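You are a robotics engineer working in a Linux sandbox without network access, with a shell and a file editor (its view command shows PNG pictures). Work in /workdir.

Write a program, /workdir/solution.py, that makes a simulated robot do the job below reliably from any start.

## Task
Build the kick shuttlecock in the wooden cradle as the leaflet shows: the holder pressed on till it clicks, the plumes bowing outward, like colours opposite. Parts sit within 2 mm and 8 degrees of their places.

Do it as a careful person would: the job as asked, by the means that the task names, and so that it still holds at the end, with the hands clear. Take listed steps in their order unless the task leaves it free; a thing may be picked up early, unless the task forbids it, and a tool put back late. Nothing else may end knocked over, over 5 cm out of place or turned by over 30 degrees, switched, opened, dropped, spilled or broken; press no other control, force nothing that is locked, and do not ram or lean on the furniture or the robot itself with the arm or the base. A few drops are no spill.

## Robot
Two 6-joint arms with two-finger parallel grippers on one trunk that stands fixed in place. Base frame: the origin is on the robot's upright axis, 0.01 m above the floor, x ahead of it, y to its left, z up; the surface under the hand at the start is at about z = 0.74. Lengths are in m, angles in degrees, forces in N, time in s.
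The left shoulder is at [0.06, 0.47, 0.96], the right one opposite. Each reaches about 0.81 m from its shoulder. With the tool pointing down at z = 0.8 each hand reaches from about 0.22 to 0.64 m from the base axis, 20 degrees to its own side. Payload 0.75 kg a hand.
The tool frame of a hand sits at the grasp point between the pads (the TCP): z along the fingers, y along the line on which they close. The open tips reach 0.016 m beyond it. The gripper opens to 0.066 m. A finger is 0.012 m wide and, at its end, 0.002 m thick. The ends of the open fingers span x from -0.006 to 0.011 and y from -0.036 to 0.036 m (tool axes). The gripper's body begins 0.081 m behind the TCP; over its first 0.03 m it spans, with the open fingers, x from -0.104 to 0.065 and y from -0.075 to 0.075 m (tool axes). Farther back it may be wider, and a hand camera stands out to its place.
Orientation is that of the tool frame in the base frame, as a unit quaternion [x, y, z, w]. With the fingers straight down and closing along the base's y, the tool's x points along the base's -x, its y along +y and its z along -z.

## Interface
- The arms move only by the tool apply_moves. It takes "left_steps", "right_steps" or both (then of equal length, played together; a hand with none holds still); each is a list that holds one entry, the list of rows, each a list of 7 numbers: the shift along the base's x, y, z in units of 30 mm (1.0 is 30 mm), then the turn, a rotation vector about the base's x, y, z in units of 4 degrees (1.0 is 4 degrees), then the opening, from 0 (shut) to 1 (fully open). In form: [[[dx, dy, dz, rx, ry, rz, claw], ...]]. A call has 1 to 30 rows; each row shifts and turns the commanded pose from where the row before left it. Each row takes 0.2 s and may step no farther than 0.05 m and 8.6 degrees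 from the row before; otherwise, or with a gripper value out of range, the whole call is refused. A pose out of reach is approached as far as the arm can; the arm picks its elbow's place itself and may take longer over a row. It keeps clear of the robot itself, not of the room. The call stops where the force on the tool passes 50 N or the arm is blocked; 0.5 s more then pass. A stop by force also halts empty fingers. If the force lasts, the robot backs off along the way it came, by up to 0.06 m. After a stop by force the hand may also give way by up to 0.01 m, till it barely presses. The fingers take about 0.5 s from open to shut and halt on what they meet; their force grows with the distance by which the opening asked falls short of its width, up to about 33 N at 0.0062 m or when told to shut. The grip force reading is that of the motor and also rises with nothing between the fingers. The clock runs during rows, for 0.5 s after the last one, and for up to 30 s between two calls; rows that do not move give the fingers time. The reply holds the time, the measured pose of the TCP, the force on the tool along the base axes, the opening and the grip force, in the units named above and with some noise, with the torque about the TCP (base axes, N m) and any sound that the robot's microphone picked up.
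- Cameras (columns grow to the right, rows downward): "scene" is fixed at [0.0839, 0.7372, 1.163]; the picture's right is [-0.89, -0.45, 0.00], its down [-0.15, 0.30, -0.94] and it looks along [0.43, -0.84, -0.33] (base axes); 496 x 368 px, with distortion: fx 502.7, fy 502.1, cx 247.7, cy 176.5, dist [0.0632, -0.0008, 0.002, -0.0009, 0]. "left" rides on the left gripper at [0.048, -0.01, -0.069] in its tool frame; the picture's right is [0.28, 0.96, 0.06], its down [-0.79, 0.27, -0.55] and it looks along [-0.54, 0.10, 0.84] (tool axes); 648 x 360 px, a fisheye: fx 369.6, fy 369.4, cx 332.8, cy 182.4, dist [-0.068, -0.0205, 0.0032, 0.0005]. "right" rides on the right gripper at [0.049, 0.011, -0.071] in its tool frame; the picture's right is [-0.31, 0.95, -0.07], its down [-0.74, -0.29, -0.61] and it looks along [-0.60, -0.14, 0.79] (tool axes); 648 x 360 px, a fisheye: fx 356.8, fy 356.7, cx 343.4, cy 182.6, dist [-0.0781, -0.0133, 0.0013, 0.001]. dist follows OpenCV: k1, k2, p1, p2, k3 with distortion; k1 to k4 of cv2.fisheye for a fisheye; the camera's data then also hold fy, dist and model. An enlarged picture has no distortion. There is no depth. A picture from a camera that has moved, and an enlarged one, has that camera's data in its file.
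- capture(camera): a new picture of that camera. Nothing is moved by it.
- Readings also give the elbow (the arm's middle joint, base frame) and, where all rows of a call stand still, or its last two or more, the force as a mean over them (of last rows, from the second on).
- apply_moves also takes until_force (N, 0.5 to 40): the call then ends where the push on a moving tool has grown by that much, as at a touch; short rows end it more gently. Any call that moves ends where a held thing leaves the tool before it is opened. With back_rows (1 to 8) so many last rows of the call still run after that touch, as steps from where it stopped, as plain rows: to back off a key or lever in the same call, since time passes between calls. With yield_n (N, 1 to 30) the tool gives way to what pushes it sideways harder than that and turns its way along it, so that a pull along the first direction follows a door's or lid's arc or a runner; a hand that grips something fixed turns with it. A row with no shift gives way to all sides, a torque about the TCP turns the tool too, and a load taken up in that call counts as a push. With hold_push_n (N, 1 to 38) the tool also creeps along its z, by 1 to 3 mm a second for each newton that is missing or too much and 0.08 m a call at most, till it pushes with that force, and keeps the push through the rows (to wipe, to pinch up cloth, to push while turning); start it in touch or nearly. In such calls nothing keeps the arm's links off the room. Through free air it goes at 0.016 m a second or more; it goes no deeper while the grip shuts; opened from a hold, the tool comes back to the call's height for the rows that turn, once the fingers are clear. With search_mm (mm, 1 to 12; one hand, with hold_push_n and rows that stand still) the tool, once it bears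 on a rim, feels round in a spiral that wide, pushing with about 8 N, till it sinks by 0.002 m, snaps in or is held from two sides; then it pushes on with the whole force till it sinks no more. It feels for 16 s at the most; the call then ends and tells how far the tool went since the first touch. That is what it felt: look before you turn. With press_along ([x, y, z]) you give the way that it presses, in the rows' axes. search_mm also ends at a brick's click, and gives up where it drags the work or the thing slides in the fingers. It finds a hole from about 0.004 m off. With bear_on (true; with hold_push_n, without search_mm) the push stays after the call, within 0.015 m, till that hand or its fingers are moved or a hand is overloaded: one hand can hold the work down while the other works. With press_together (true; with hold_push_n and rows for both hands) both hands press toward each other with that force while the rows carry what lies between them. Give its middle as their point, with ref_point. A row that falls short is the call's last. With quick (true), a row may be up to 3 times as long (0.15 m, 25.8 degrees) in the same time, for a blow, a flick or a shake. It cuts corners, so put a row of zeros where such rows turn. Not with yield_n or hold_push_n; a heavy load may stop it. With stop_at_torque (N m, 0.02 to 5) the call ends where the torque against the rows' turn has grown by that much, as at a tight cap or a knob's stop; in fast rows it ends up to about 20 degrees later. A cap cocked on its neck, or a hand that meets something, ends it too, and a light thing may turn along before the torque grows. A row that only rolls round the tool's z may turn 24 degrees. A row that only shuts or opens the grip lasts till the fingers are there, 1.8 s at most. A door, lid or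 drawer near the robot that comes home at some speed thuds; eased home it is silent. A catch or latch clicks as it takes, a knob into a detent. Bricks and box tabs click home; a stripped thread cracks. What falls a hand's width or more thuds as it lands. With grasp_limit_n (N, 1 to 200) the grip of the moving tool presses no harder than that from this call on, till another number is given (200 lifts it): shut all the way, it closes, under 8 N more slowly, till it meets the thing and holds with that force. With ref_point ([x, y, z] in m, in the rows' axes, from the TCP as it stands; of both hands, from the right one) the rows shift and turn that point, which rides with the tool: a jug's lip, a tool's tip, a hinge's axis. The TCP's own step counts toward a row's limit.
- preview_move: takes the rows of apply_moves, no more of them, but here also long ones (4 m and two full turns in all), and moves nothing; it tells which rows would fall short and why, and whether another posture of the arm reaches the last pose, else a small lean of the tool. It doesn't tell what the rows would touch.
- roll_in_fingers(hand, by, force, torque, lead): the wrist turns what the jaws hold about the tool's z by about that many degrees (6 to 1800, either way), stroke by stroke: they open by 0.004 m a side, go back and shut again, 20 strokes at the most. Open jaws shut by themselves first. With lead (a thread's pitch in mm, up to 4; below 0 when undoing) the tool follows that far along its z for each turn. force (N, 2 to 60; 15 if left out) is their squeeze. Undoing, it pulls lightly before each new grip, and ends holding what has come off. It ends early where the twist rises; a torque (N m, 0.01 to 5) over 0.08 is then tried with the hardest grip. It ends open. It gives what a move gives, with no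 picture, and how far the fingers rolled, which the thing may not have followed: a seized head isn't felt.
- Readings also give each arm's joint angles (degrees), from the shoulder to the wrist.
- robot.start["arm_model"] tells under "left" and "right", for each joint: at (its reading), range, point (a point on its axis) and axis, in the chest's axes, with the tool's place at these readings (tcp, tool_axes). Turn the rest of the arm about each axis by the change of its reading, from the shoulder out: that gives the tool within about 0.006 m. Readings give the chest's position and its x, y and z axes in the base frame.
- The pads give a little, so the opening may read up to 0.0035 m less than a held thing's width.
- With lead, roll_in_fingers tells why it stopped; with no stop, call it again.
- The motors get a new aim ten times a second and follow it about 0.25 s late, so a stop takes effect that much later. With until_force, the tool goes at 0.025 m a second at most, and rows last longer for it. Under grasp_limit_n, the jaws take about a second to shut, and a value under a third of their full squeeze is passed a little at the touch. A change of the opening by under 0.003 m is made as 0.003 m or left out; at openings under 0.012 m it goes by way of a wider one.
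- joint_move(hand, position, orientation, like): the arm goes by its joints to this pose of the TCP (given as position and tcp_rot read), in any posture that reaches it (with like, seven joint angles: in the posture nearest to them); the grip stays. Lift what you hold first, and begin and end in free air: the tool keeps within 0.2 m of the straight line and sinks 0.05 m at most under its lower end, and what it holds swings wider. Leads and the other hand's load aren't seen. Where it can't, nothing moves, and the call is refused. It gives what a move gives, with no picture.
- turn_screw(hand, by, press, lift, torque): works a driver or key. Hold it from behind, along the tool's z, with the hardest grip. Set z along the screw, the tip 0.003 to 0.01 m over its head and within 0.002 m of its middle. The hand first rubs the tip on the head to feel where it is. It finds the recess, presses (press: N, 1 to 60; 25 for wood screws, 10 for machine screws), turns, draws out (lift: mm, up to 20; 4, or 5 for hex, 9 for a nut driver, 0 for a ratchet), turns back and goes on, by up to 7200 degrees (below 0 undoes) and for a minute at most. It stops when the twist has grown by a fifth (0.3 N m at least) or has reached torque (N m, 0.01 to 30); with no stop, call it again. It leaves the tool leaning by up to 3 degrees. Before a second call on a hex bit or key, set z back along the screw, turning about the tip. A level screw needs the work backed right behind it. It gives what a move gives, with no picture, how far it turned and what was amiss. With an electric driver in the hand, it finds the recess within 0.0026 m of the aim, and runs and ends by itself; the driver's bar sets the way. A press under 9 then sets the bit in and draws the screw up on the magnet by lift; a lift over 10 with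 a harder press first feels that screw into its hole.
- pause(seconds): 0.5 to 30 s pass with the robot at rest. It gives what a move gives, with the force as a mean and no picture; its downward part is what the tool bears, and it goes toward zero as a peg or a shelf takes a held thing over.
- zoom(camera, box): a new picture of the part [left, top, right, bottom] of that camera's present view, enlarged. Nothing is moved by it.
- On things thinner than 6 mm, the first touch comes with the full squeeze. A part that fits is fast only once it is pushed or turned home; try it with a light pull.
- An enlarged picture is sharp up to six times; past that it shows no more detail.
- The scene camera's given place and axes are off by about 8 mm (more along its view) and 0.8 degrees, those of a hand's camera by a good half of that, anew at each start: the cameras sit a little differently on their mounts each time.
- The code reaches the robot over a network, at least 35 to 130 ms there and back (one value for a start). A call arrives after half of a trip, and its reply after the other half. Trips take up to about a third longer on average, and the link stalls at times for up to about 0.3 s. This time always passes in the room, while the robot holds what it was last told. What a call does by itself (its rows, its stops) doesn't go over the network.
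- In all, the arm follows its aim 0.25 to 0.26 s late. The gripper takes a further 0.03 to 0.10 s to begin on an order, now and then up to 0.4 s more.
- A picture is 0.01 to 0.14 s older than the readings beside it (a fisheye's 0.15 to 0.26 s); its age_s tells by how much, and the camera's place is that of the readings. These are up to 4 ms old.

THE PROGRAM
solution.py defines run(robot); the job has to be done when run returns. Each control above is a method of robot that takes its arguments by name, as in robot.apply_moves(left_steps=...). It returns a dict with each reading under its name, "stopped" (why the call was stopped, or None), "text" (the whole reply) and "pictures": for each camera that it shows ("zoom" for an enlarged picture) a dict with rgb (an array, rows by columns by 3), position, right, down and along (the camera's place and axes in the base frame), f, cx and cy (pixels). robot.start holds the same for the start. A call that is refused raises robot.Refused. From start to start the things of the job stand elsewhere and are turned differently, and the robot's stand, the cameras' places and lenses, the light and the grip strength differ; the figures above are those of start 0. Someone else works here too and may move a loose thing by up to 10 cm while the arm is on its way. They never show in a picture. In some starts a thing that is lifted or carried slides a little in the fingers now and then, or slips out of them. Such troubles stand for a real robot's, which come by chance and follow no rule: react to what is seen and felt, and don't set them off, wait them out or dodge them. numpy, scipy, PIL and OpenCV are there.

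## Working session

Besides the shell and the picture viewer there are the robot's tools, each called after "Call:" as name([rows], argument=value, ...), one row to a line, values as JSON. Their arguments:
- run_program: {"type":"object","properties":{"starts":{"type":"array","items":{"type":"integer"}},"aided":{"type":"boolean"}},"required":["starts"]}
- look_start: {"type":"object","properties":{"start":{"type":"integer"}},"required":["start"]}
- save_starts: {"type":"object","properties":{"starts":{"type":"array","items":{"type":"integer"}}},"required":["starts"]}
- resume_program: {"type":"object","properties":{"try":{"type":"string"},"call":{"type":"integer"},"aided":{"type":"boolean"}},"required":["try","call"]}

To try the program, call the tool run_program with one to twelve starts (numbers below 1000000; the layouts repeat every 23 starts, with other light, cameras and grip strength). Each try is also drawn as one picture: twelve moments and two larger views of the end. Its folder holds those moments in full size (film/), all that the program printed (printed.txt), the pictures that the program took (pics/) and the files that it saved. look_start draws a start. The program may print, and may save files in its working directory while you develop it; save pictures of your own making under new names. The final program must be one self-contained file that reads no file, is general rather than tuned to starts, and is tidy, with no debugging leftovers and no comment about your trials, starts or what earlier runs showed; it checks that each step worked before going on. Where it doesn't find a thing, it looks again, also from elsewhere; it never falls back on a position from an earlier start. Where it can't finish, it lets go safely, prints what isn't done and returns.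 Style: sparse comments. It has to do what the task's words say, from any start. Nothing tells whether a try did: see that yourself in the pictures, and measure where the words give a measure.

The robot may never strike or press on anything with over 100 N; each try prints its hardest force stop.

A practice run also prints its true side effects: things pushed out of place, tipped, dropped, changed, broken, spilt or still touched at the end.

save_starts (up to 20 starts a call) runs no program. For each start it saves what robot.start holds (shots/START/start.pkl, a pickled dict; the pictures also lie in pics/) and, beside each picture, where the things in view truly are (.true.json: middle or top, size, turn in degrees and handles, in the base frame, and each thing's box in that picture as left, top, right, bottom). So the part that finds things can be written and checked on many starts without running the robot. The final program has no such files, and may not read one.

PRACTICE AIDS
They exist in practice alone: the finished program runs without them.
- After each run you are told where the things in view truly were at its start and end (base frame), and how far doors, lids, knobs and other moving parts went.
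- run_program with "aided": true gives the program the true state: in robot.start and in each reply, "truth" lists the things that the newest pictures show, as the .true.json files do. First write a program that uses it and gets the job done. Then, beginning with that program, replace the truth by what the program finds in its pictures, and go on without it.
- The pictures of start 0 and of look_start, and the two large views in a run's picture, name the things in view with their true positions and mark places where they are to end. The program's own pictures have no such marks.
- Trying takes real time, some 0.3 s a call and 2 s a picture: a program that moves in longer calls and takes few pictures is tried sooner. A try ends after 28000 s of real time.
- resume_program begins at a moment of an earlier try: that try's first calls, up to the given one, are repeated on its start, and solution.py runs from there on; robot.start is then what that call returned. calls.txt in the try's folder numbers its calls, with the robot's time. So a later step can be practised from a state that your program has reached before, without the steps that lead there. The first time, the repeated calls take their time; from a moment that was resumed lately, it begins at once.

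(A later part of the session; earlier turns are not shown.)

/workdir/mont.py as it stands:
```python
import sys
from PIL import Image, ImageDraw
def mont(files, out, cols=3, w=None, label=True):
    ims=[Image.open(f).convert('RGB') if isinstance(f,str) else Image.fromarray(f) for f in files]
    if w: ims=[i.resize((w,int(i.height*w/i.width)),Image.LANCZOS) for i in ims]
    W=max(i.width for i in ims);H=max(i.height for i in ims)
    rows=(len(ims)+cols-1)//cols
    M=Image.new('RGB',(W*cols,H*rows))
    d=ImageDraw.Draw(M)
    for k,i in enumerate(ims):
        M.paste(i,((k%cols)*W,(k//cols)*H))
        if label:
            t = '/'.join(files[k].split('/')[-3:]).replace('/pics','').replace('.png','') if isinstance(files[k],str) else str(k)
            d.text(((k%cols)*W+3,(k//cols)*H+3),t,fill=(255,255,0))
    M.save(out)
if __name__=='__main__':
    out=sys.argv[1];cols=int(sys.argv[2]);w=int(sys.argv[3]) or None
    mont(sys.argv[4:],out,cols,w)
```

View /workdir/v/a.png

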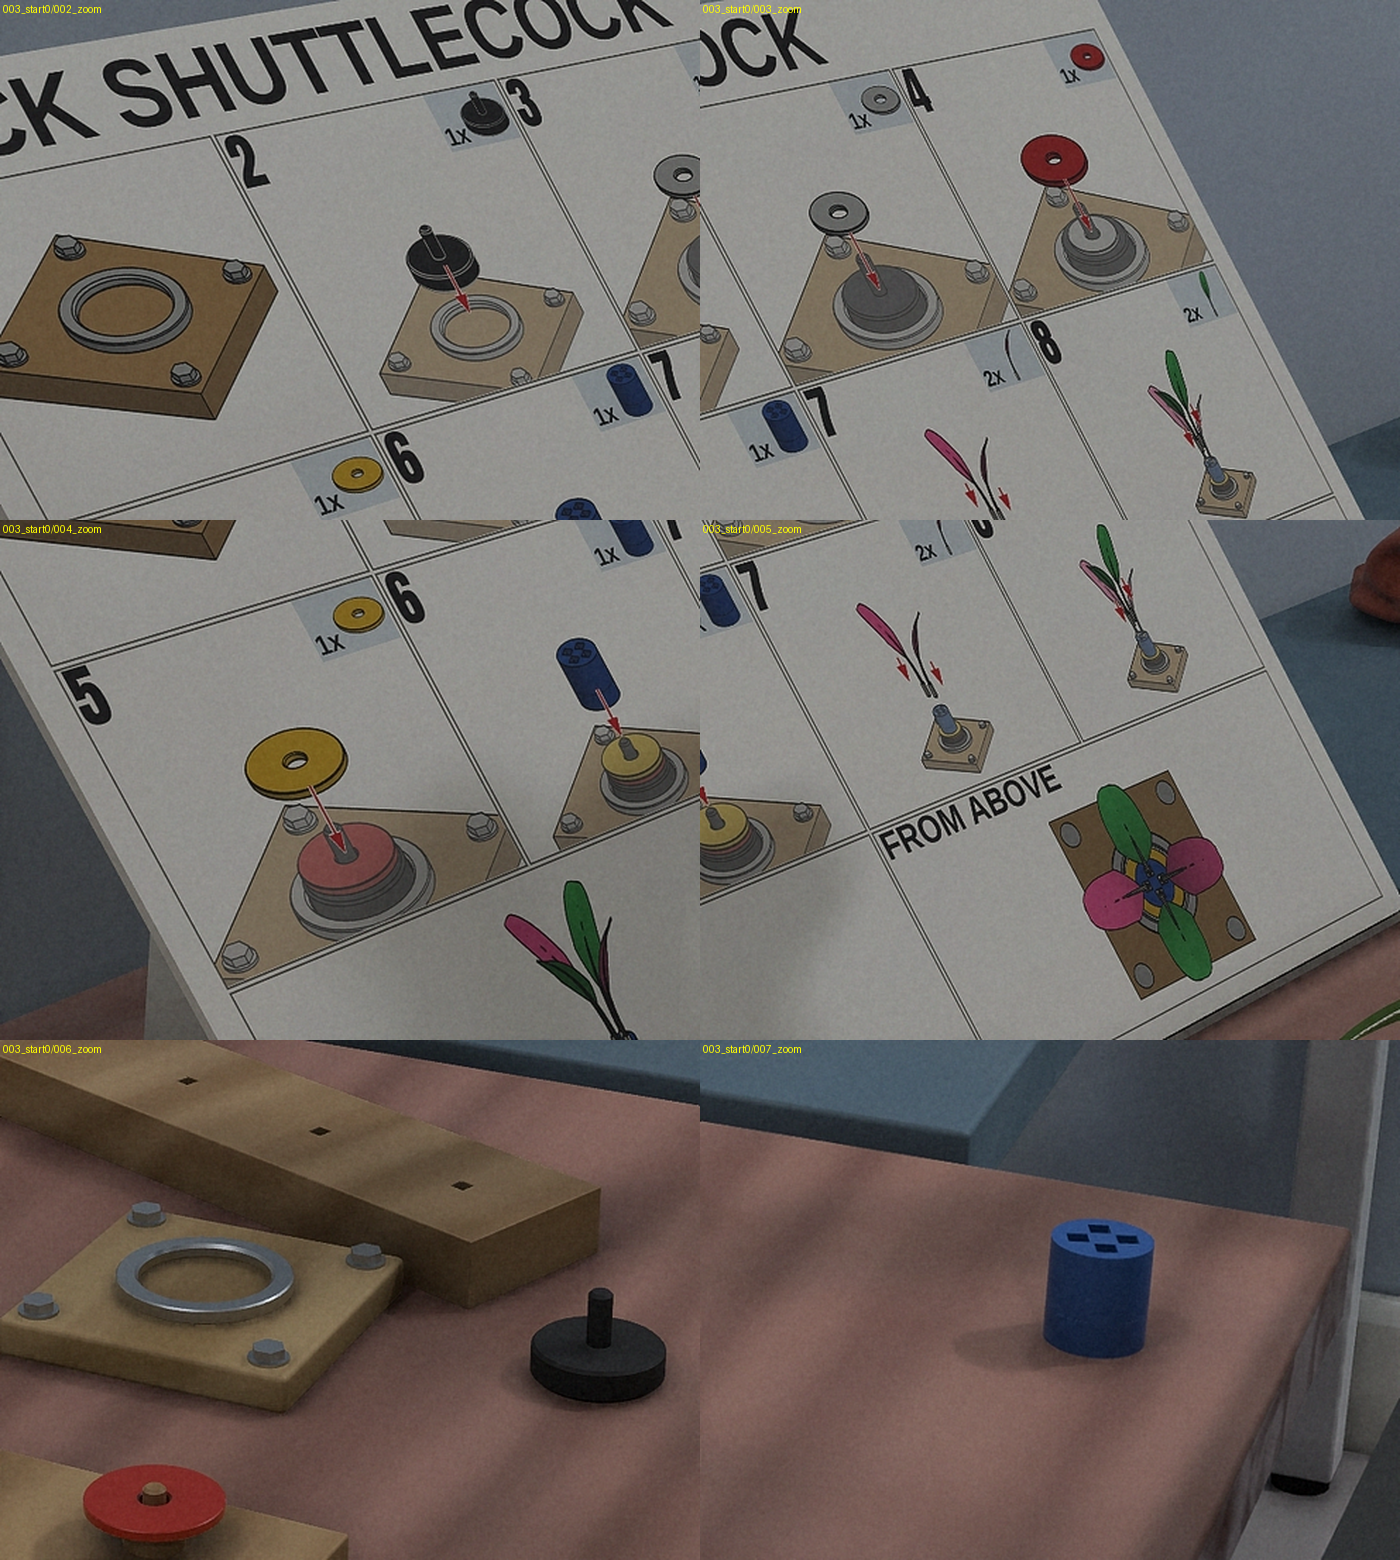

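View /workdir/v/b.png

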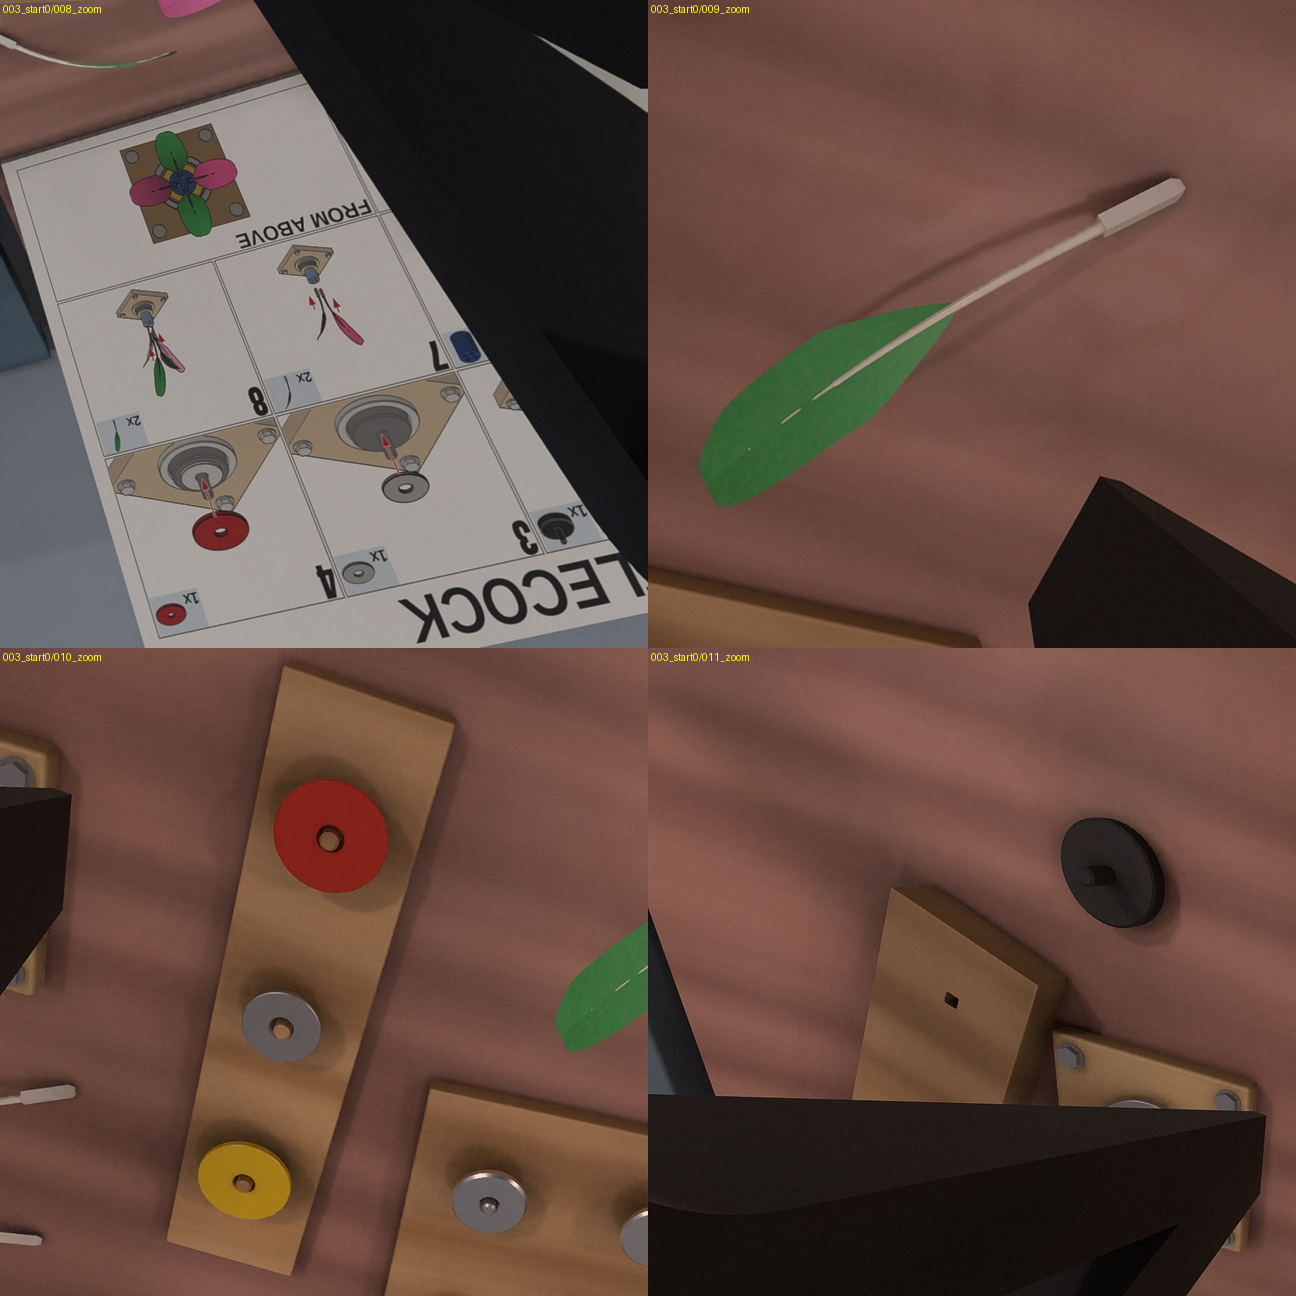

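```bash
cd /workdir && python - <<'EOF'
import pickle,glob,json,os
from mont import mont
S=[s for s in range(20) if os.path.exists(f'shots/{s}/start.pkl')]
D={s:pickle.load(open(f'shots/{s}/start.pkl','rb')) for s in S}
mont([D[s]['pictures']['scene']['rgb'] for s in S[:12]],'v/a.png',3)
mont([D[s]['pictures']['scene']['rgb'] for s in S[12:]],'v/b.png',3)
for s in S:
    d=D[s]
    print(s,d['left_position'],d['right_position'],d['pictures']['scene']['position'],d['pictures']['scene']['along'])
    f=f'shots/{s}/pics/000_scene.true.json'
    if os.path.exists(f):
        T=json.load(open(f))['things']
        print('   ',' | '.join(f"{t['name'][:8]} {t['centre'][0]:.2f},{t['centre'][1]:.2f},{t['centre'][2]:.3f} y{t['yaw']:.0f} t{t['tilt']}" for t in T if t['name'] in ('rubber foot','pink plume','green plume','feather holder','peg board','feather block')))
        print('   ',[t['name'] for t in T if t['name'] not in ('rubber foot','pink plume','green plume','feather holder','peg board','feather block')])
EOF
```

```text
0 [0.3365, 0.1068, 1.007] [0.3917, -0.2447, 1.0348] [0.0839 0.7372 1.163 ] [ 0.429  -0.84   -0.3323]
    rubber f 0.36,-0.08,0.753 y-109 t0 | pink plu 0.59,-0.06,0.743 y7 t76 | green pl 0.41,0.19,0.743 y28 t76 | pink plu 0.65,-0.07,0.743 y-14 t76 | green pl 0.67,-0.19,0.743 y123 t76 | feather  0.27,-0.20,0.753 y111 t0 | peg boar 0.49,0.07,0.752 y-90 t0 | feather  0.50,-0.17,0.751 y-110 t0
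    ['steel washer', 'red disc', 'yellow disc', 'tension disc', 'tension disc', 'tension buffer', 'brass pillar', 'parts board']
1 [0.3456, 0.0698, 1.0185] [0.3574, -0.2162, 1.0186] [ 0.1159 -0.8554  1.1052] [ 0.3803  0.888  -0.2584]
    rubber f 0.28,-0.19,0.763 y-87 t0 | pink plu 0.46,0.07,0.754 y66 t79 | green pl 0.50,-0.15,0.763 y50 t91 | pink plu 0.34,-0.10,0.754 y-174 t79 | green pl 0.58,-0.13,0.753 y94 t76 | feather  0.27,-0.02,0.763 y48 t0 | feather  0.43,-0.22,0.761 y-111 t0 | peg boar 0.44,-0.01,0.762 y-100 t0
    ['steel washer', 'red disc', 'yellow disc', 'tension disc', 'tension buffer', 'tension disc', 'thread guide', 'parts board']
2 [0.329, 0.1284, 0.9971] [0.3347, -0.11, 1.0179] [0.1844 0.7043 1.2304] [ 0.2655 -0.8774 -0.3997]
    rubber f 0.50,0.02,0.762 y-94 t0 | pink plu 0.59,-0.19,0.755 y61 t79 | green pl 0.27,-0.13,0.755 y133 t79 | pink plu 0.34,0.03,0.755 y-150 t79 | green pl 0.49,-0.07,0.755 y81 t79 | feather  0.30,0.11,0.762 y52 t0 | feather  0.40,-0.16,0.760 y-98 t0 | peg boar 0.47,0.09,0.761 y-89 t0
    ['steel washer', 'red disc', 'yellow disc', 'tension disc', 'tension disc', 'tension buffer', 'brass pillar', 'parts board']
3 [0.3065, 0.1769, 1.0802] [0.3371, -0.0996, 0.9674] [0.3396 0.8638 1.2863] [ 0.125  -0.8884 -0.4417]
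    rubber f 0.60,0.06,0.771 y151 t0 | pink plu 0.41,-0.06,0.761 y63 t76 | green pl 0.66,-0.04,0.761 y-16 t76 | pink plu 0.31,0.04,0.761 y75 t76 | green pl 0.53,0.03,0.771 y43 t91 | feather  0.31,-0.03,0.771 y-96 t0 | feather  0.48,-0.02,0.769 y-103 t0 | peg boar 0.53,0.20,0.770 y-127 t0
    ['steel washer', 'red disc', 'yellow disc', 'folded red t-shirt', 'folded red t-shirt', 'tension disc']
4 [0.335, 0.1136, 1.0372] [0.3126, -0.1665, 1.0443] [0.2112 0.838  1.1005] [ 0.1899 -0.9545 -0.2297]
    rubber f 0.45,0.09,0.767 y102 t0 | pink plu 0.32,-0.01,0.758 y-44 t79 | green pl 0.34,0.17,0.758 y-16 t79 | pink plu 0.50,-0.02,0.763 y16 t85 | green pl 0.59,-0.04,0.763 y32 t85 | feather  0.37,0.05,0.767 y7 t0 | feather  0.41,-0.21,0.784 y-117 t90 | peg boar 0.52,-0.01,0.766 y-106 t0
    ['steel washer', 'red disc', 'yellow disc', 'tension disc', 'tension buffer', 'thread guide', 'tension disc', 'parts board']
5 [0.3129, 0.1657, 1.0708] [0.3238, -0.1415, 1.0405] [0.0644 0.7471 1.2124] [ 0.3851 -0.8427 -0.3761]
    rubber f 0.57,0.01,0.762 y-77 t0 | pink plu 0.31,0.01,0.751 y-65 t76 | green pl 0.67,0.12,0.751 y-158 t76 | pink plu 0.41,0.02,0.760 y-120 t89 | green pl 0.54,-0.15,0.753 y-92 t79 | feather  0.29,-0.10,0.761 y-130 t0 | feather  0.47,-0.06,0.759 y-95 t0 | peg boar 0.45,0.18,0.760 y-102 t0
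    ['steel washer', 'red disc', 'yellow disc', 'tension disc', 'folded red t-shirt', 'folded red t-shirt', 'tension buffer', 'tension disc']
6 [0.3585, 0.2154, 1.0188] [0.3864, -0.1534, 0.9769] [ 0.6047 -0.8079  1.1781] [-0.148   0.931  -0.3338]
    rubber f 0.32,0.06,0.754 y139 t0 | pink plu 0.60,0.05,0.745 y-23 t79 | green pl 0.69,0.09,0.745 y-175 t79 | pink plu 0.49,-0.16,0.745 y-118 t79 | green pl 0.46,-0.03,0.745 y120 t79 | feather  0.32,-0.04,0.754 y9 t0 | feather  0.53,-0.09,0.752 y-79 t0 | peg boar 0.46,0.16,0.753 y-73 t0
    ['steel washer', 'red disc', 'yellow disc', 'tension disc', 'tension disc', 'brass pillar', 'tension buffer', 'parts board']
7 [0.3314, 0.1241, 1.0506] [0.3244, -0.1382, 1.0461] [ 0.1096 -0.8089  1.0427] [ 0.4358  0.8852 -0.1629]
    rubber f 0.35,0.10,0.757 y-158 t0 | pink plu 0.59,-0.08,0.749 y144 t79 | green pl 0.42,-0.16,0.749 y54 t79 | pink plu 0.38,-0.03,0.749 y-103 t79 | green pl 0.61,-0.13,0.746 y31 t71 | feather  0.28,-0.08,0.757 y-143 t0 | feather  0.50,-0.23,0.755 y-101 t0 | peg boar 0.52,0.04,0.756 y-91 t0
    ['steel washer', 'red disc', 'yellow disc', 'tension disc', 'tension disc', 'brass pillar', 'tension buffer', 'parts board']
8 [0.3683, 0.3559, 1.078] [0.3465, -0.0589, 1.0132] [ 0.4674 -0.6439  1.2348] [ 0.0583  0.8979 -0.4364]
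    rubber f 0.41,0.32,0.759 y67 t0 | pink plu 0.48,-0.08,0.739 y75 t65 | green pl 0.32,-0.05,0.747 y172 t73 | pink plu 0.63,0.14,0.751 y129 t79 | green pl 0.59,0.09,0.751 y-77 t79 | feather  0.32,0.09,0.759 y-37 t0 | feather  0.51,0.01,0.776 y-91 t90 | peg boar 0.43,0.23,0.758 y-69 t0
    ['steel washer', 'red disc', 'yellow disc', 'tension disc', 'folded red t-shirt', 'tension disc', 'folded red t-shirt', 'brass pillar']
9 [0.3235, 0.1428, 1.0368] [0.3408, -0.0878, 0.97] [ 0.169  -0.7516  1.2685] [ 0.3698  0.8303 -0.417 ]
10 [0.3234, 0.1422, 1.029] [0.3719, -0.1895, 1.0116] [ 0.1838 -0.8275  1.1545] [ 0.2404  0.9228 -0.3012]
    rubber f 0.32,0.13,0.766 y-163 t0 | pink plu 0.31,0.01,0.757 y-163 t79 | green pl 0.58,-0.03,0.757 y96 t79 | pink plu 0.51,-0.17,0.756 y-105 t76 | green pl 0.54,0.00,0.758 y77 t74 | feather  0.40,-0.04,0.766 y-122 t0 | feather  0.55,-0.11,0.764 y-81 t0 | peg boar 0.52,0.14,0.765 y-79 t0
    ['steel washer', 'red disc', 'yellow disc', 'tension disc', 'tension disc', 'tension buffer', 'brass pillar', 'parts board']
12 [0.3434, 0.0795, 0.962] [0.3453, -0.2361, 1.0518] [0.3887 0.7468 1.1704] [ 0.065  -0.9523 -0.298 ]
    rubber f 0.32,-0.04,0.766 y-138 t0 | pink plu 0.65,-0.26,0.759 y-174 t80 | green pl 0.31,-0.22,0.755 y-172 t76 | pink plu 0.43,-0.07,0.764 y-36 t88 | green pl 0.60,-0.31,0.757 y-113 t79 | feather  0.28,0.05,0.766 y-108 t0 | peg boar 0.52,-0.00,0.765 y-105 t0 | feather  0.51,-0.23,0.764 y-98 t0
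    ['steel washer', 'red disc', 'yellow disc', 'tension disc', 'tension disc', 'tension buffer', 'brass pillar', 'parts board']
13 [0.404, 0.2499, 1.0116] [0.2755, -0.0875, 1.0737] [0.2868 0.8255 1.1927] [ 0.2062 -0.9098 -0.3603]
    rubber f 0.65,0.09,0.761 y148 t0 | pink plu 0.32,-0.10,0.753 y164 t79 | green pl 0.49,-0.12,0.753 y60 t79 | pink plu 0.39,0.05,0.763 y-82 t95 | green pl 0.55,0.04,0.761 y39 t91 | feather  0.29,0.12,0.761 y97 t0 | peg boar 0.50,0.18,0.760 y-81 t0
    ['steel washer', 'red disc', 'yellow disc', 'tension disc', 'tension disc', 'tension buffer', 'brass pillar', 'parts board', 'thread guide']
14 [0.3472, 0.0576, 0.9652] [0.3894, -0.2754, 1.0051] [ 0.1559 -0.8685  1.1095] [ 0.3381  0.9006 -0.2732]
    rubber f 0.36,0.10,0.769 y-118 t0 | pink plu 0.65,-0.21,0.759 y109 t76 | green pl 0.42,-0.07,0.759 y-41 t76 | pink plu 0.43,-0.25,0.759 y47 t76 | green pl 0.66,-0.10,0.759 y86 t76 | feather  0.28,-0.22,0.769 y-138 t0 | feather  0.50,-0.21,0.767 y-94 t0 | peg boar 0.55,0.05,0.768 y-97 t0
    ['steel washer', 'red disc', 'yellow disc', 'tension disc', 'tension disc', 'tension buffer', 'folded red t-shirt', 'folded red t-shirt']
15 [0.3437, 0.0802, 1.0075] [0.3318, -0.2544, 1.0795] [ 0.0427 -0.9069  1.1409] [ 0.4774  0.826  -0.2996]
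    rubber f 0.32,-0.20,0.764 y1 t0 | pink plu 0.39,0.01,0.755 y94 t79 | green pl 0.31,-0.33,0.755 y-49 t79 | pink plu 0.59,-0.20,0.755 y-140 t79 | green pl 0.59,-0.41,0.755 y-101 t79 | feather  0.53,-0.05,0.764 y-162 t0 | peg boar 0.49,-0.12,0.763 y-79 t0 | feather  0.49,-0.31,0.762 y-78 t0
    ['steel washer', 'red disc', 'yellow disc', 'tension disc', 'tension disc', 'tension buffer', 'brass pillar', 'parts board']
16 [0.3462, 0.0658, 1.0223] [0.3966, -0.3394, 1.0955] [0.3339 0.7392 1.1247] [ 0.1312 -0.9613 -0.2421]
    rubber f 0.44,-0.32,0.769 y-172 t0 | pink plu 0.28,-0.23,0.760 y14 t79 | green pl 0.63,-0.28,0.760 y-73 t79 | pink plu 0.55,-0.13,0.760 y158 t79 | green pl 0.41,-0.10,0.760 y-57 t79 | feather  0.30,-0.04,0.769 y40 t0 | peg boar 0.49,0.03,0.768 y-104 t0 | feather  0.47,-0.25,0.767 y-94 t0
    ['steel washer', 'red disc', 'yellow disc', 'tension disc', 'tension disc', 'folded red t-shirt', 'tension buffer', 'folded red t-shirt']
17 [0.3452, 0.0736, 1.0353] [0.4022, -0.2494, 1.0211] [0.2982 1.0808 1.1778] [ 0.121  -0.9697 -0.2121]
    rubber f 0.47,0.10,0.773 y-154 t0 | pink plu 0.34,-0.24,0.770 y27 t78 | green pl 0.61,-0.10,0.763 y166 t76 | pink plu 0.43,-0.17,0.766 y13 t80 | green pl 0.63,-0.29,0.765 y158 t79 | feather  0.42,-0.10,0.773 y35 t0 | feather  0.43,-0.28,0.771 y-90 t0 | peg boar 0.45,-0.04,0.772 y-95 t0
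    ['steel washer', 'red disc', 'yellow disc', 'tension disc', 'tension disc', 'tension buffer', 'brass pillar', 'parts board']
18 [0.4235, 0.3651, 0.9785] [0.35, 0.0025, 0.9492] [ 0.3797 -1.0377  1.1269] [ 0.0685  0.9778 -0.198 ]
    rubber f 0.35,0.35,0.755 y-147 t0 | pink plu 0.51,0.16,0.745 y157 t76 | green pl 0.64,0.13,0.745 y137 t76 | pink plu 0.38,-0.04,0.745 y71 t76 | green pl 0.39,0.09,0.745 y71 t76 | feather  0.26,0.07,0.754 y86 t0 | feather  0.47,0.03,0.753 y-83 t180 | peg boar 0.44,0.29,0.754 y-84 t0
    ['steel washer', 'red disc', 'yellow disc', 'tension disc', 'tension disc', 'tension buffer', 'brass pillar', 'parts board']
19 [0.3927, 0.1394, 0.9655] [0.3114, -0.1681, 1.0714] [ 0.0574 -0.812   1.1101] [ 0.4983  0.8366 -0.2275]
    rubber f 0.55,-0.07,0.769 y-28 t0 | pink plu 0.30,-0.03,0.760 y-16 t76 | green pl 0.41,-0.18,0.761 y71 t79 | pink plu 0.64,-0.15,0.760 y-81 t76 | green pl 0.45,-0.05,0.770 y-139 t93 | feather  0.40,-0.06,0.769 y-167 t0 | peg boar 0.47,0.00,0.768 y-93 t0
    ['steel washer', 'red disc', 'yellow disc', 'tension disc', 'tension disc', 'brass pillar', 'tension buffer', 'parts board', 'thread guide']
```

View /workdir/v/a.png

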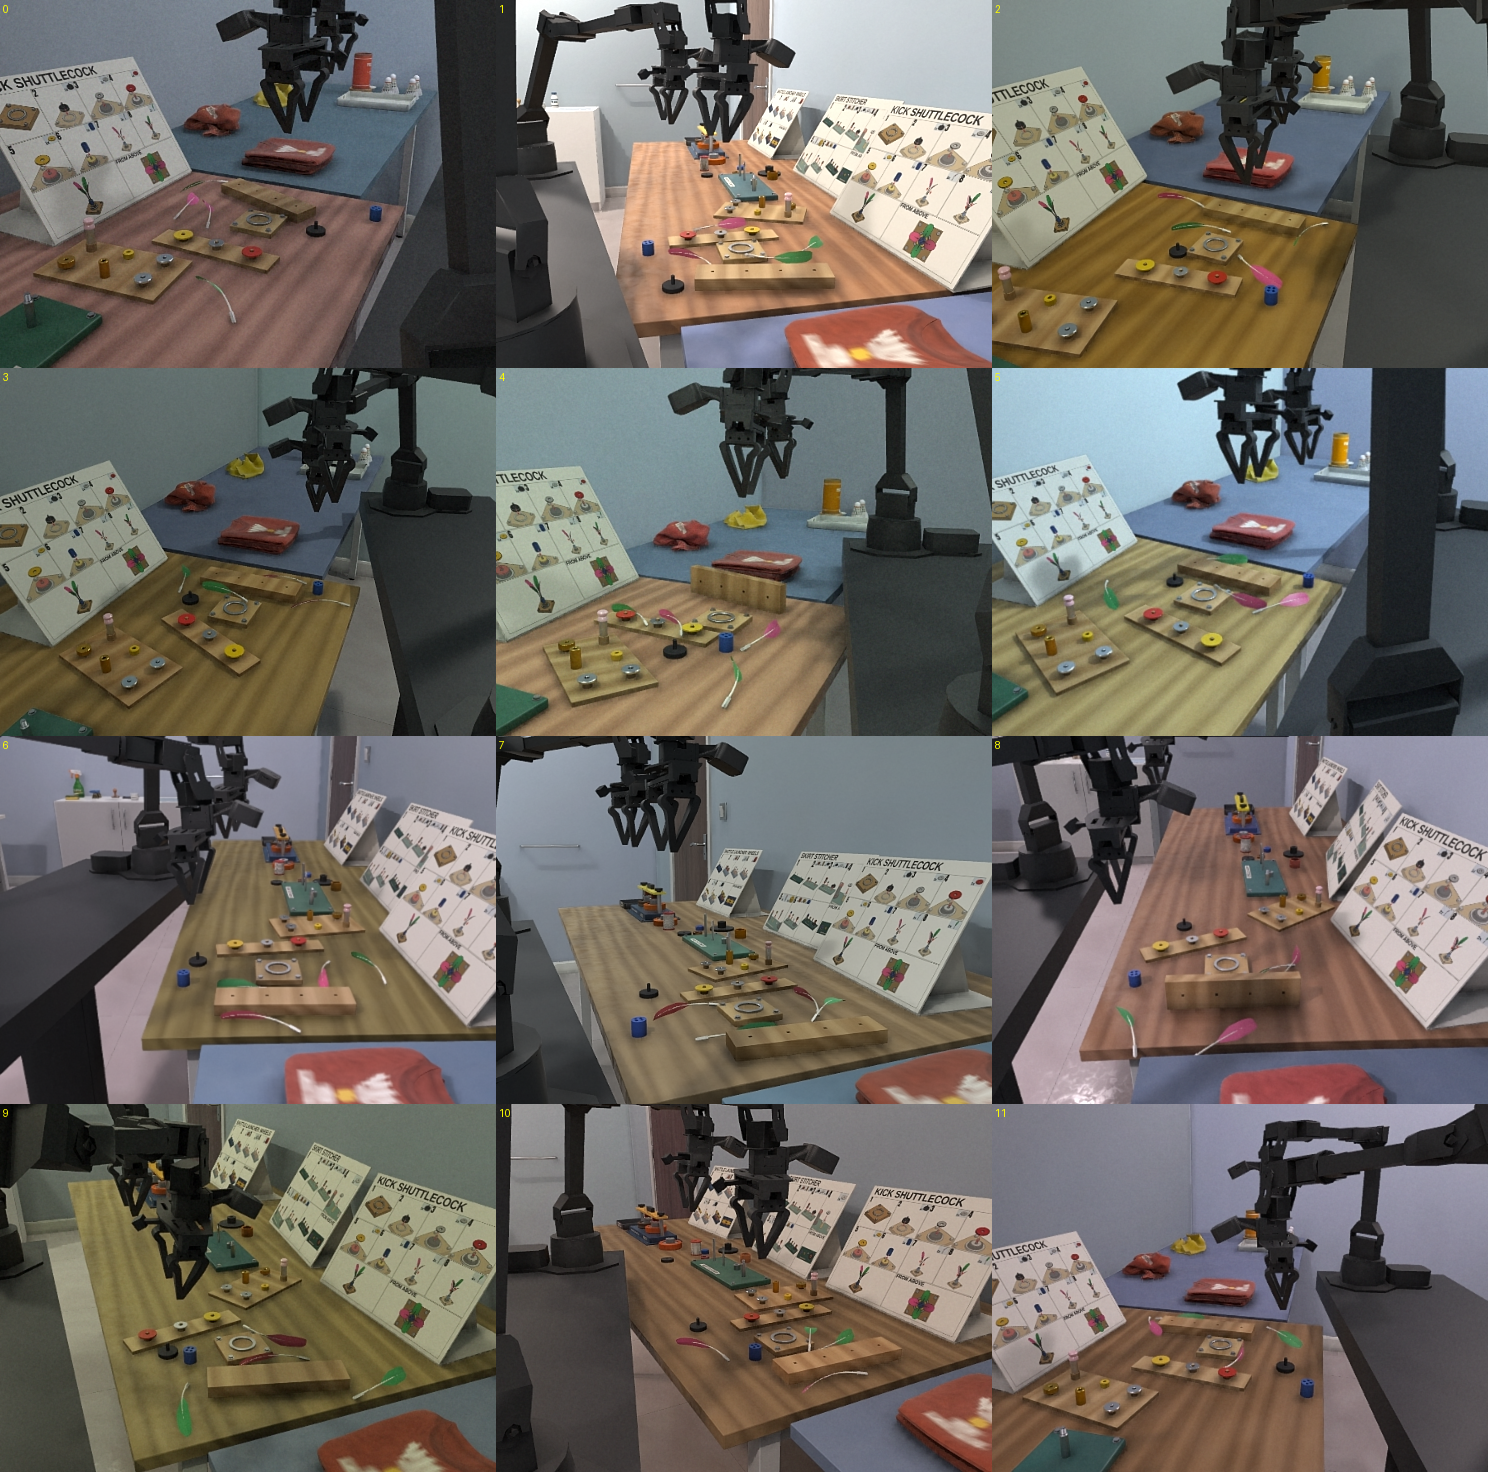

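View /workdir/v/b.png

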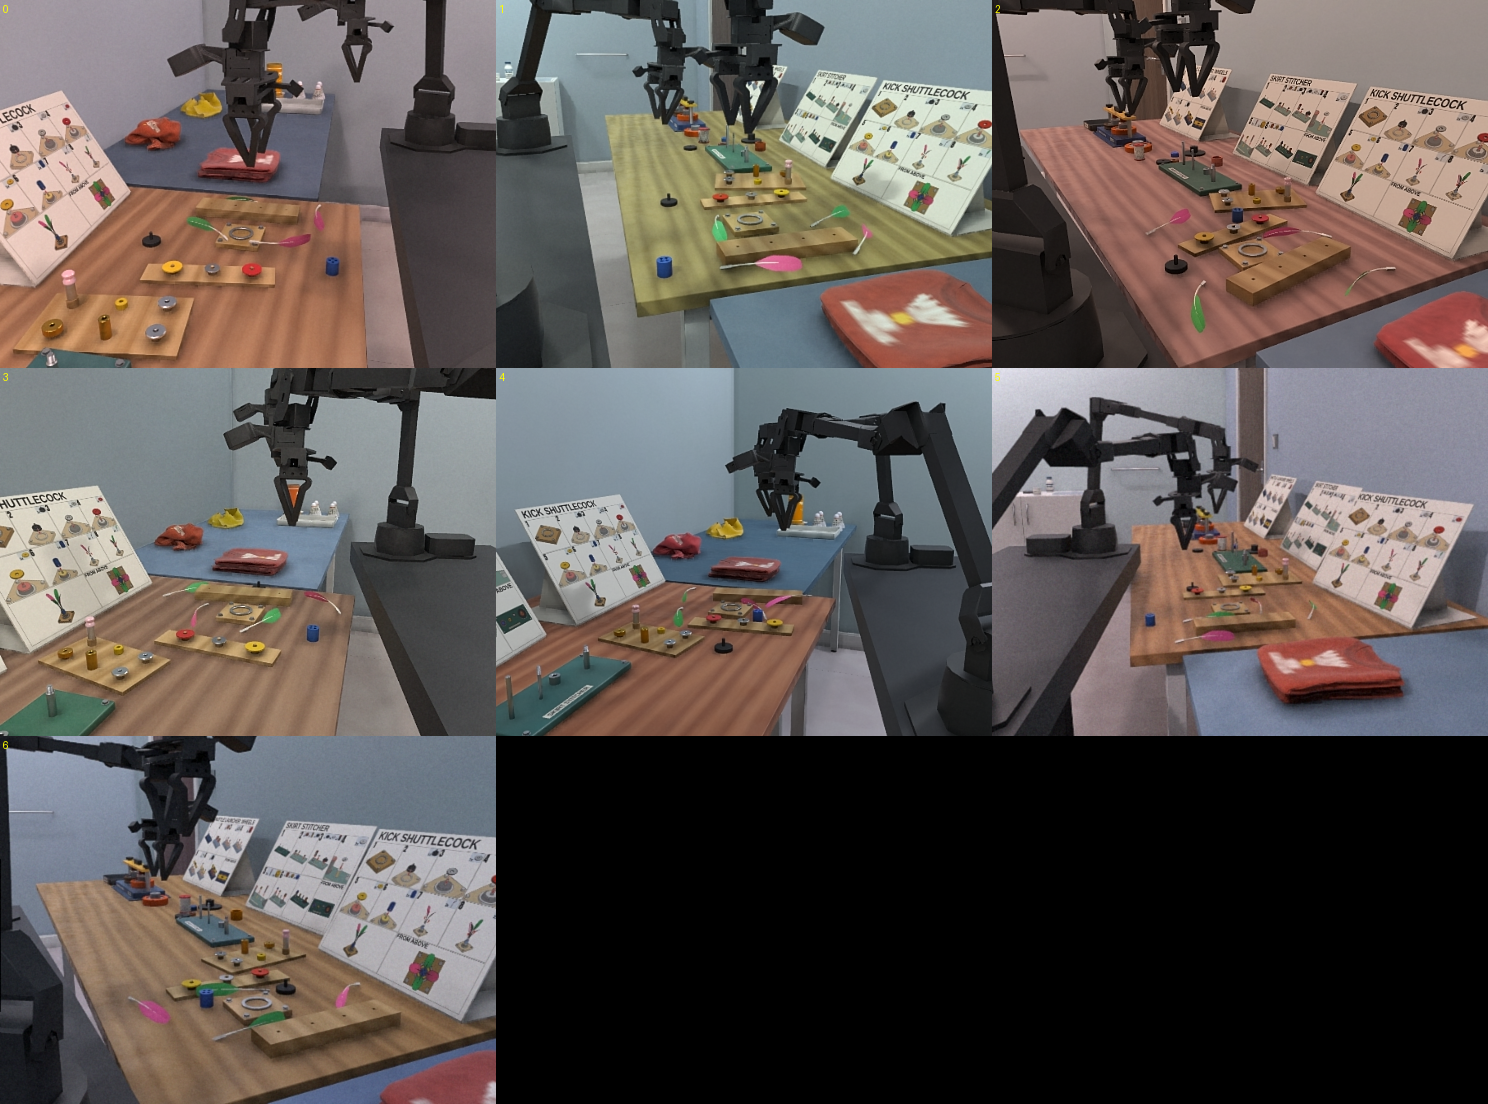

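```bash
cd /workdir && cat > solution.py <<'EOF'
import numpy as np, json, time
from scipy.spatial.transform import Rotation as Rot
def run(robot):
    p0=np.array(robot.start['right_position']); R0=Rot.from_quat(robot.start['right_tcp_rot'])
    cmd=np.zeros(3)
    def mv(rows,tag='',**k):
        nonlocal cmd
        t=time.time()
        r=robot.apply_moves(right_steps=[[list(map(float,x)) for x in rows]],**k)
        cmd=cmd+np.sum(np.array(rows)[:,:3],0)*30
        print(tag,'t',r['time'],'cmd',cmd.round(1),'got',((np.array(r['right_position'])-p0)*1000).round(1),'rot',np.degrees((Rot.from_quat(r['right_tcp_rot'])*R0.inv()).as_rotvec()).round(1),'F',r['right_contact_force'],r['right_joint angles'],r['stopped'],list(r['pictures']),round(time.time()-t,2))
        return r
    r=mv([[0,0,0,0,0,0,1]]);print(r['text']);print(r.keys())
    mv([[0,0,0,0,0,0,1]]*3)
    mv([[0,0,-1,0,0,0,1]]*5)
    mv([[0,0,0,0,0,0,1]])
    mv([[0,0,0,0,0,0,1]]*5)
    for ax in range(3):
        for s in (1,-1):
            for i in range(8):
                row=[0,0,0,0,0,0,1];row[ax]=s/30
                mv([row],f'ax{ax}')
    r=robot.capture(camera='right');print(r['text'],r.keys())
    r=robot.pause(seconds=1);print(r['text'],r.keys())
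    r=robot.preview_move(right_steps=[[[10,0,0,0,0,0,1],[10,0,0,0,0,0,1]]]);print(r['text'],r.keys())
EOF
```

```text
(no output)
```

Call:
run_program(starts=[0])

```text
start 0: the program ran to its end; ended at 47 s after 56 calls; force stops 0; side effects: none; picture: runs/004_start0/film.png
truly, at the start (base frame, m): rubber foot middle [0.358, -0.084, 0.753], turned -109.0 degrees; steel washer middle [0.487, 0.064, 0.758], turned -73.0 degrees; red disc middle [0.418, 0.065, 0.759], turned 81.0 degrees; yellow disc middle [0.556, 0.064, 0.759], turned -72.0 degrees; pink plume middle [0.586, -0.059, 0.743], turned 7.0 degrees; green plume middle [0.415, 0.192, 0.743], turned 28.0 degrees; pink plume middle [0.646, -0.075, 0.743], turned -14.0 degrees; green plume middle [0.669, -0.19, 0.743], turned 123.0 degrees; feather holder middle [0.274, -0.198, 0.753], turned 111.0 degrees; peg board middle [0.493, 0.065, 0.752], turned -90.0 degrees; feather block middle [0.504, -0.173, 0.751], turned -110.0 degrees; tension disc middle [0.533, 0.152, 0.76], turned 95.0 degrees; tension disc middle [0.527, 0.215, 0.76], turned 95.0 degrees; tension buffer middle [0.602, 0.159, 0.754], turned 95.0 degrees; brass pillar middle [0.596, 0.222, 0.762], turned 95.0 degrees; parts board middle [0.604, 0.191, 0.753], turned -85.0 degrees
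truly, at the end (base frame, m): rubber foot middle [0.358, -0.084, 0.753], turned -109.0 degrees; steel washer middle [0.487, 0.064, 0.758], turned -73.0 degrees; red disc middle [0.418, 0.065, 0.759], turned 81.0 degrees; yellow disc middle [0.556, 0.064, 0.759], turned -72.0 degrees; pink plume middle [0.586, -0.059, 0.743], turned 7.0 degrees; green plume middle [0.415, 0.192, 0.743], turned 28.0 degrees; pink plume middle [0.646, -0.075, 0.743], turned -14.0 degrees; green plume middle [0.669, -0.19, 0.743], turned 123.0 degrees; feather holder middle [0.274, -0.198, 0.753], turned 111.0 degrees; feather block middle [0.504, -0.173, 0.751], turned -110.0 degrees; peg board middle [0.493, 0.065, 0.752], turned -90.0 degrees; folded red t-shirt middle [0.579, -0.462, 0.771], turned -87.0 degrees; folded red t-shirt middle [0.582, -0.458, 0.75], turned -90.0 degrees; tension disc middle [0.533, 0.152, 0.76], turned 95.0 degrees; tension disc middle [0.527, 0.215, 0.76], turned 95.0 degrees; tension buffer middle [0.602, 0.159, 0.754], turned 95.0 degrees
, -2.3] [34.4, 16.2, 0.0, 102.9, 0.0, 63.2, 34.0] None [] 0.35
ax2 t 41.2 cmd [   0.    0. -145.] got [  -4.3   -1.9 -148.4] rot [-0.2  0.3 -0. ] F [0.6, 0.5, -1.1] [34.3, 16.2, 0.0, 102.9, 0.0, 62.8, 33.9] None [] 0.51
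ax2 t 42.0 cmd [   0.    0. -146.] got [  -3.6   -1.5 -148.7] rot [-0.1  0.2 -0. ] F [0.7, 0.8, -1.6] [34.3, 16.2, 0.0, 102.9, 0.0, 62.6, 33.9] None [] 0.36
ax2 t 42.8 cmd [   0.    0. -147.] got [  -2.9   -1.  -148.5] rot [0. 0. 0.] F [1.5, 1.7, -0.6] [34.3, 16.2, 0.0, 102.9, 0.0, 62.5, 33.9] None [] 0.36
ax2 t 43.6 cmd [   0.    0. -148.] got [  -2.6   -0.8 -148.5] rot [ 0.1  0.  -0. ] F [-0.3, -0.1, 0.5] [34.3, 16.2, 0.0, 102.9, 0.0, 62.3, 33.9] None [] 0.36
ax2 t 44.5 cmd [   0.    0. -149.] got [  -2.1   -0.4 -148.5] rot [ 0.2 -0.2 -0. ] F [0.3, 1.5, -0.1] [34.3, 16.2, 0.0, 102.9, 0.0, 62.1, 33.9] None [] 0.36
ax2 t 45.3 cmd [   0.    0. -150.] got [-1.600e+00 -1.000e-01 -1.485e+02] rot [ 0.3 -0.3 -0. ] F [2.3, 2.6, 0.3] [34.3, 16.2, 0.0, 102.9, 0.0, 62.0, 33.9] None [] 0.36
taken dict_keys(['stopped', 'text', 'taken', 'pictures'])
time: 47.0
left_position: [0.337, 0.107, 1.007]
left_tcp_rot: [0.002, 1.0, 0.009, -0.005]
left_contact_force: [1.6, -1.2, 1.2]
left_mean force: [1.82, -2.2, 0.88]
left_torque: [0.0, 0.06, -0.02]
left_finger_gap: 0.066
left_gripper_force: 0.0
left_joint angles: [52.7, 20.6, 0.0, 71.9, -0.1, 88.7, 52.5]
left_elbow: [0.1579, 0.3419, 1.2201]
right_position: [0.3901, -0.2448, 0.8863]
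right_tcp_rot: [-0.003, 1.0, -0.004, -0.007]
right_contact_force: [1.9, 2.0, 1.4]
right_mean force: [1.89, 1.92, 1.09]
right_torque: [-0.03, -0.01, -0.09]
right_finger_gap: 0.066
right_gripper_force: 0.0
right_joint angles: [34.3, 16.2, 0.0, 102.9, 0.0, 61.9, 33.9]
right_elbow: [0.176, -0.3909, 1.232]
chest position: [0.0, -0.0, 0.96]
chest axes: [[1.0, 0.0, 0.0], [0.0, 1.0, 0.0], [0.0, 0.0, 1.0]] dict_keys(['stopped', 'text', 'time', 'left_position', 'left_tcp_rot', 'left_contact_force', 'left_mean force', 'left_torque', 'left_finger_gap', 'left_gripper_force', 'left_joint angles', 'left_elbow', 'right_position', 'right_tcp_rot', 'right_contact_force', 'right_mean force', 'right_torque', 'right_finger_gap', 'right_gripper_force', 'right_joint angles', 'right_elbow', 'chest position', 'chest axes', 'pictures'])
right hand would fall short: row 1, 2 (row 1: the arm is stretched; short by 0.086 m and 0.0 degrees; no clear posture reaches the last pose from here) dict_keys(['stopped', 'text', 'right hand would fall short', 'pictures'])
```

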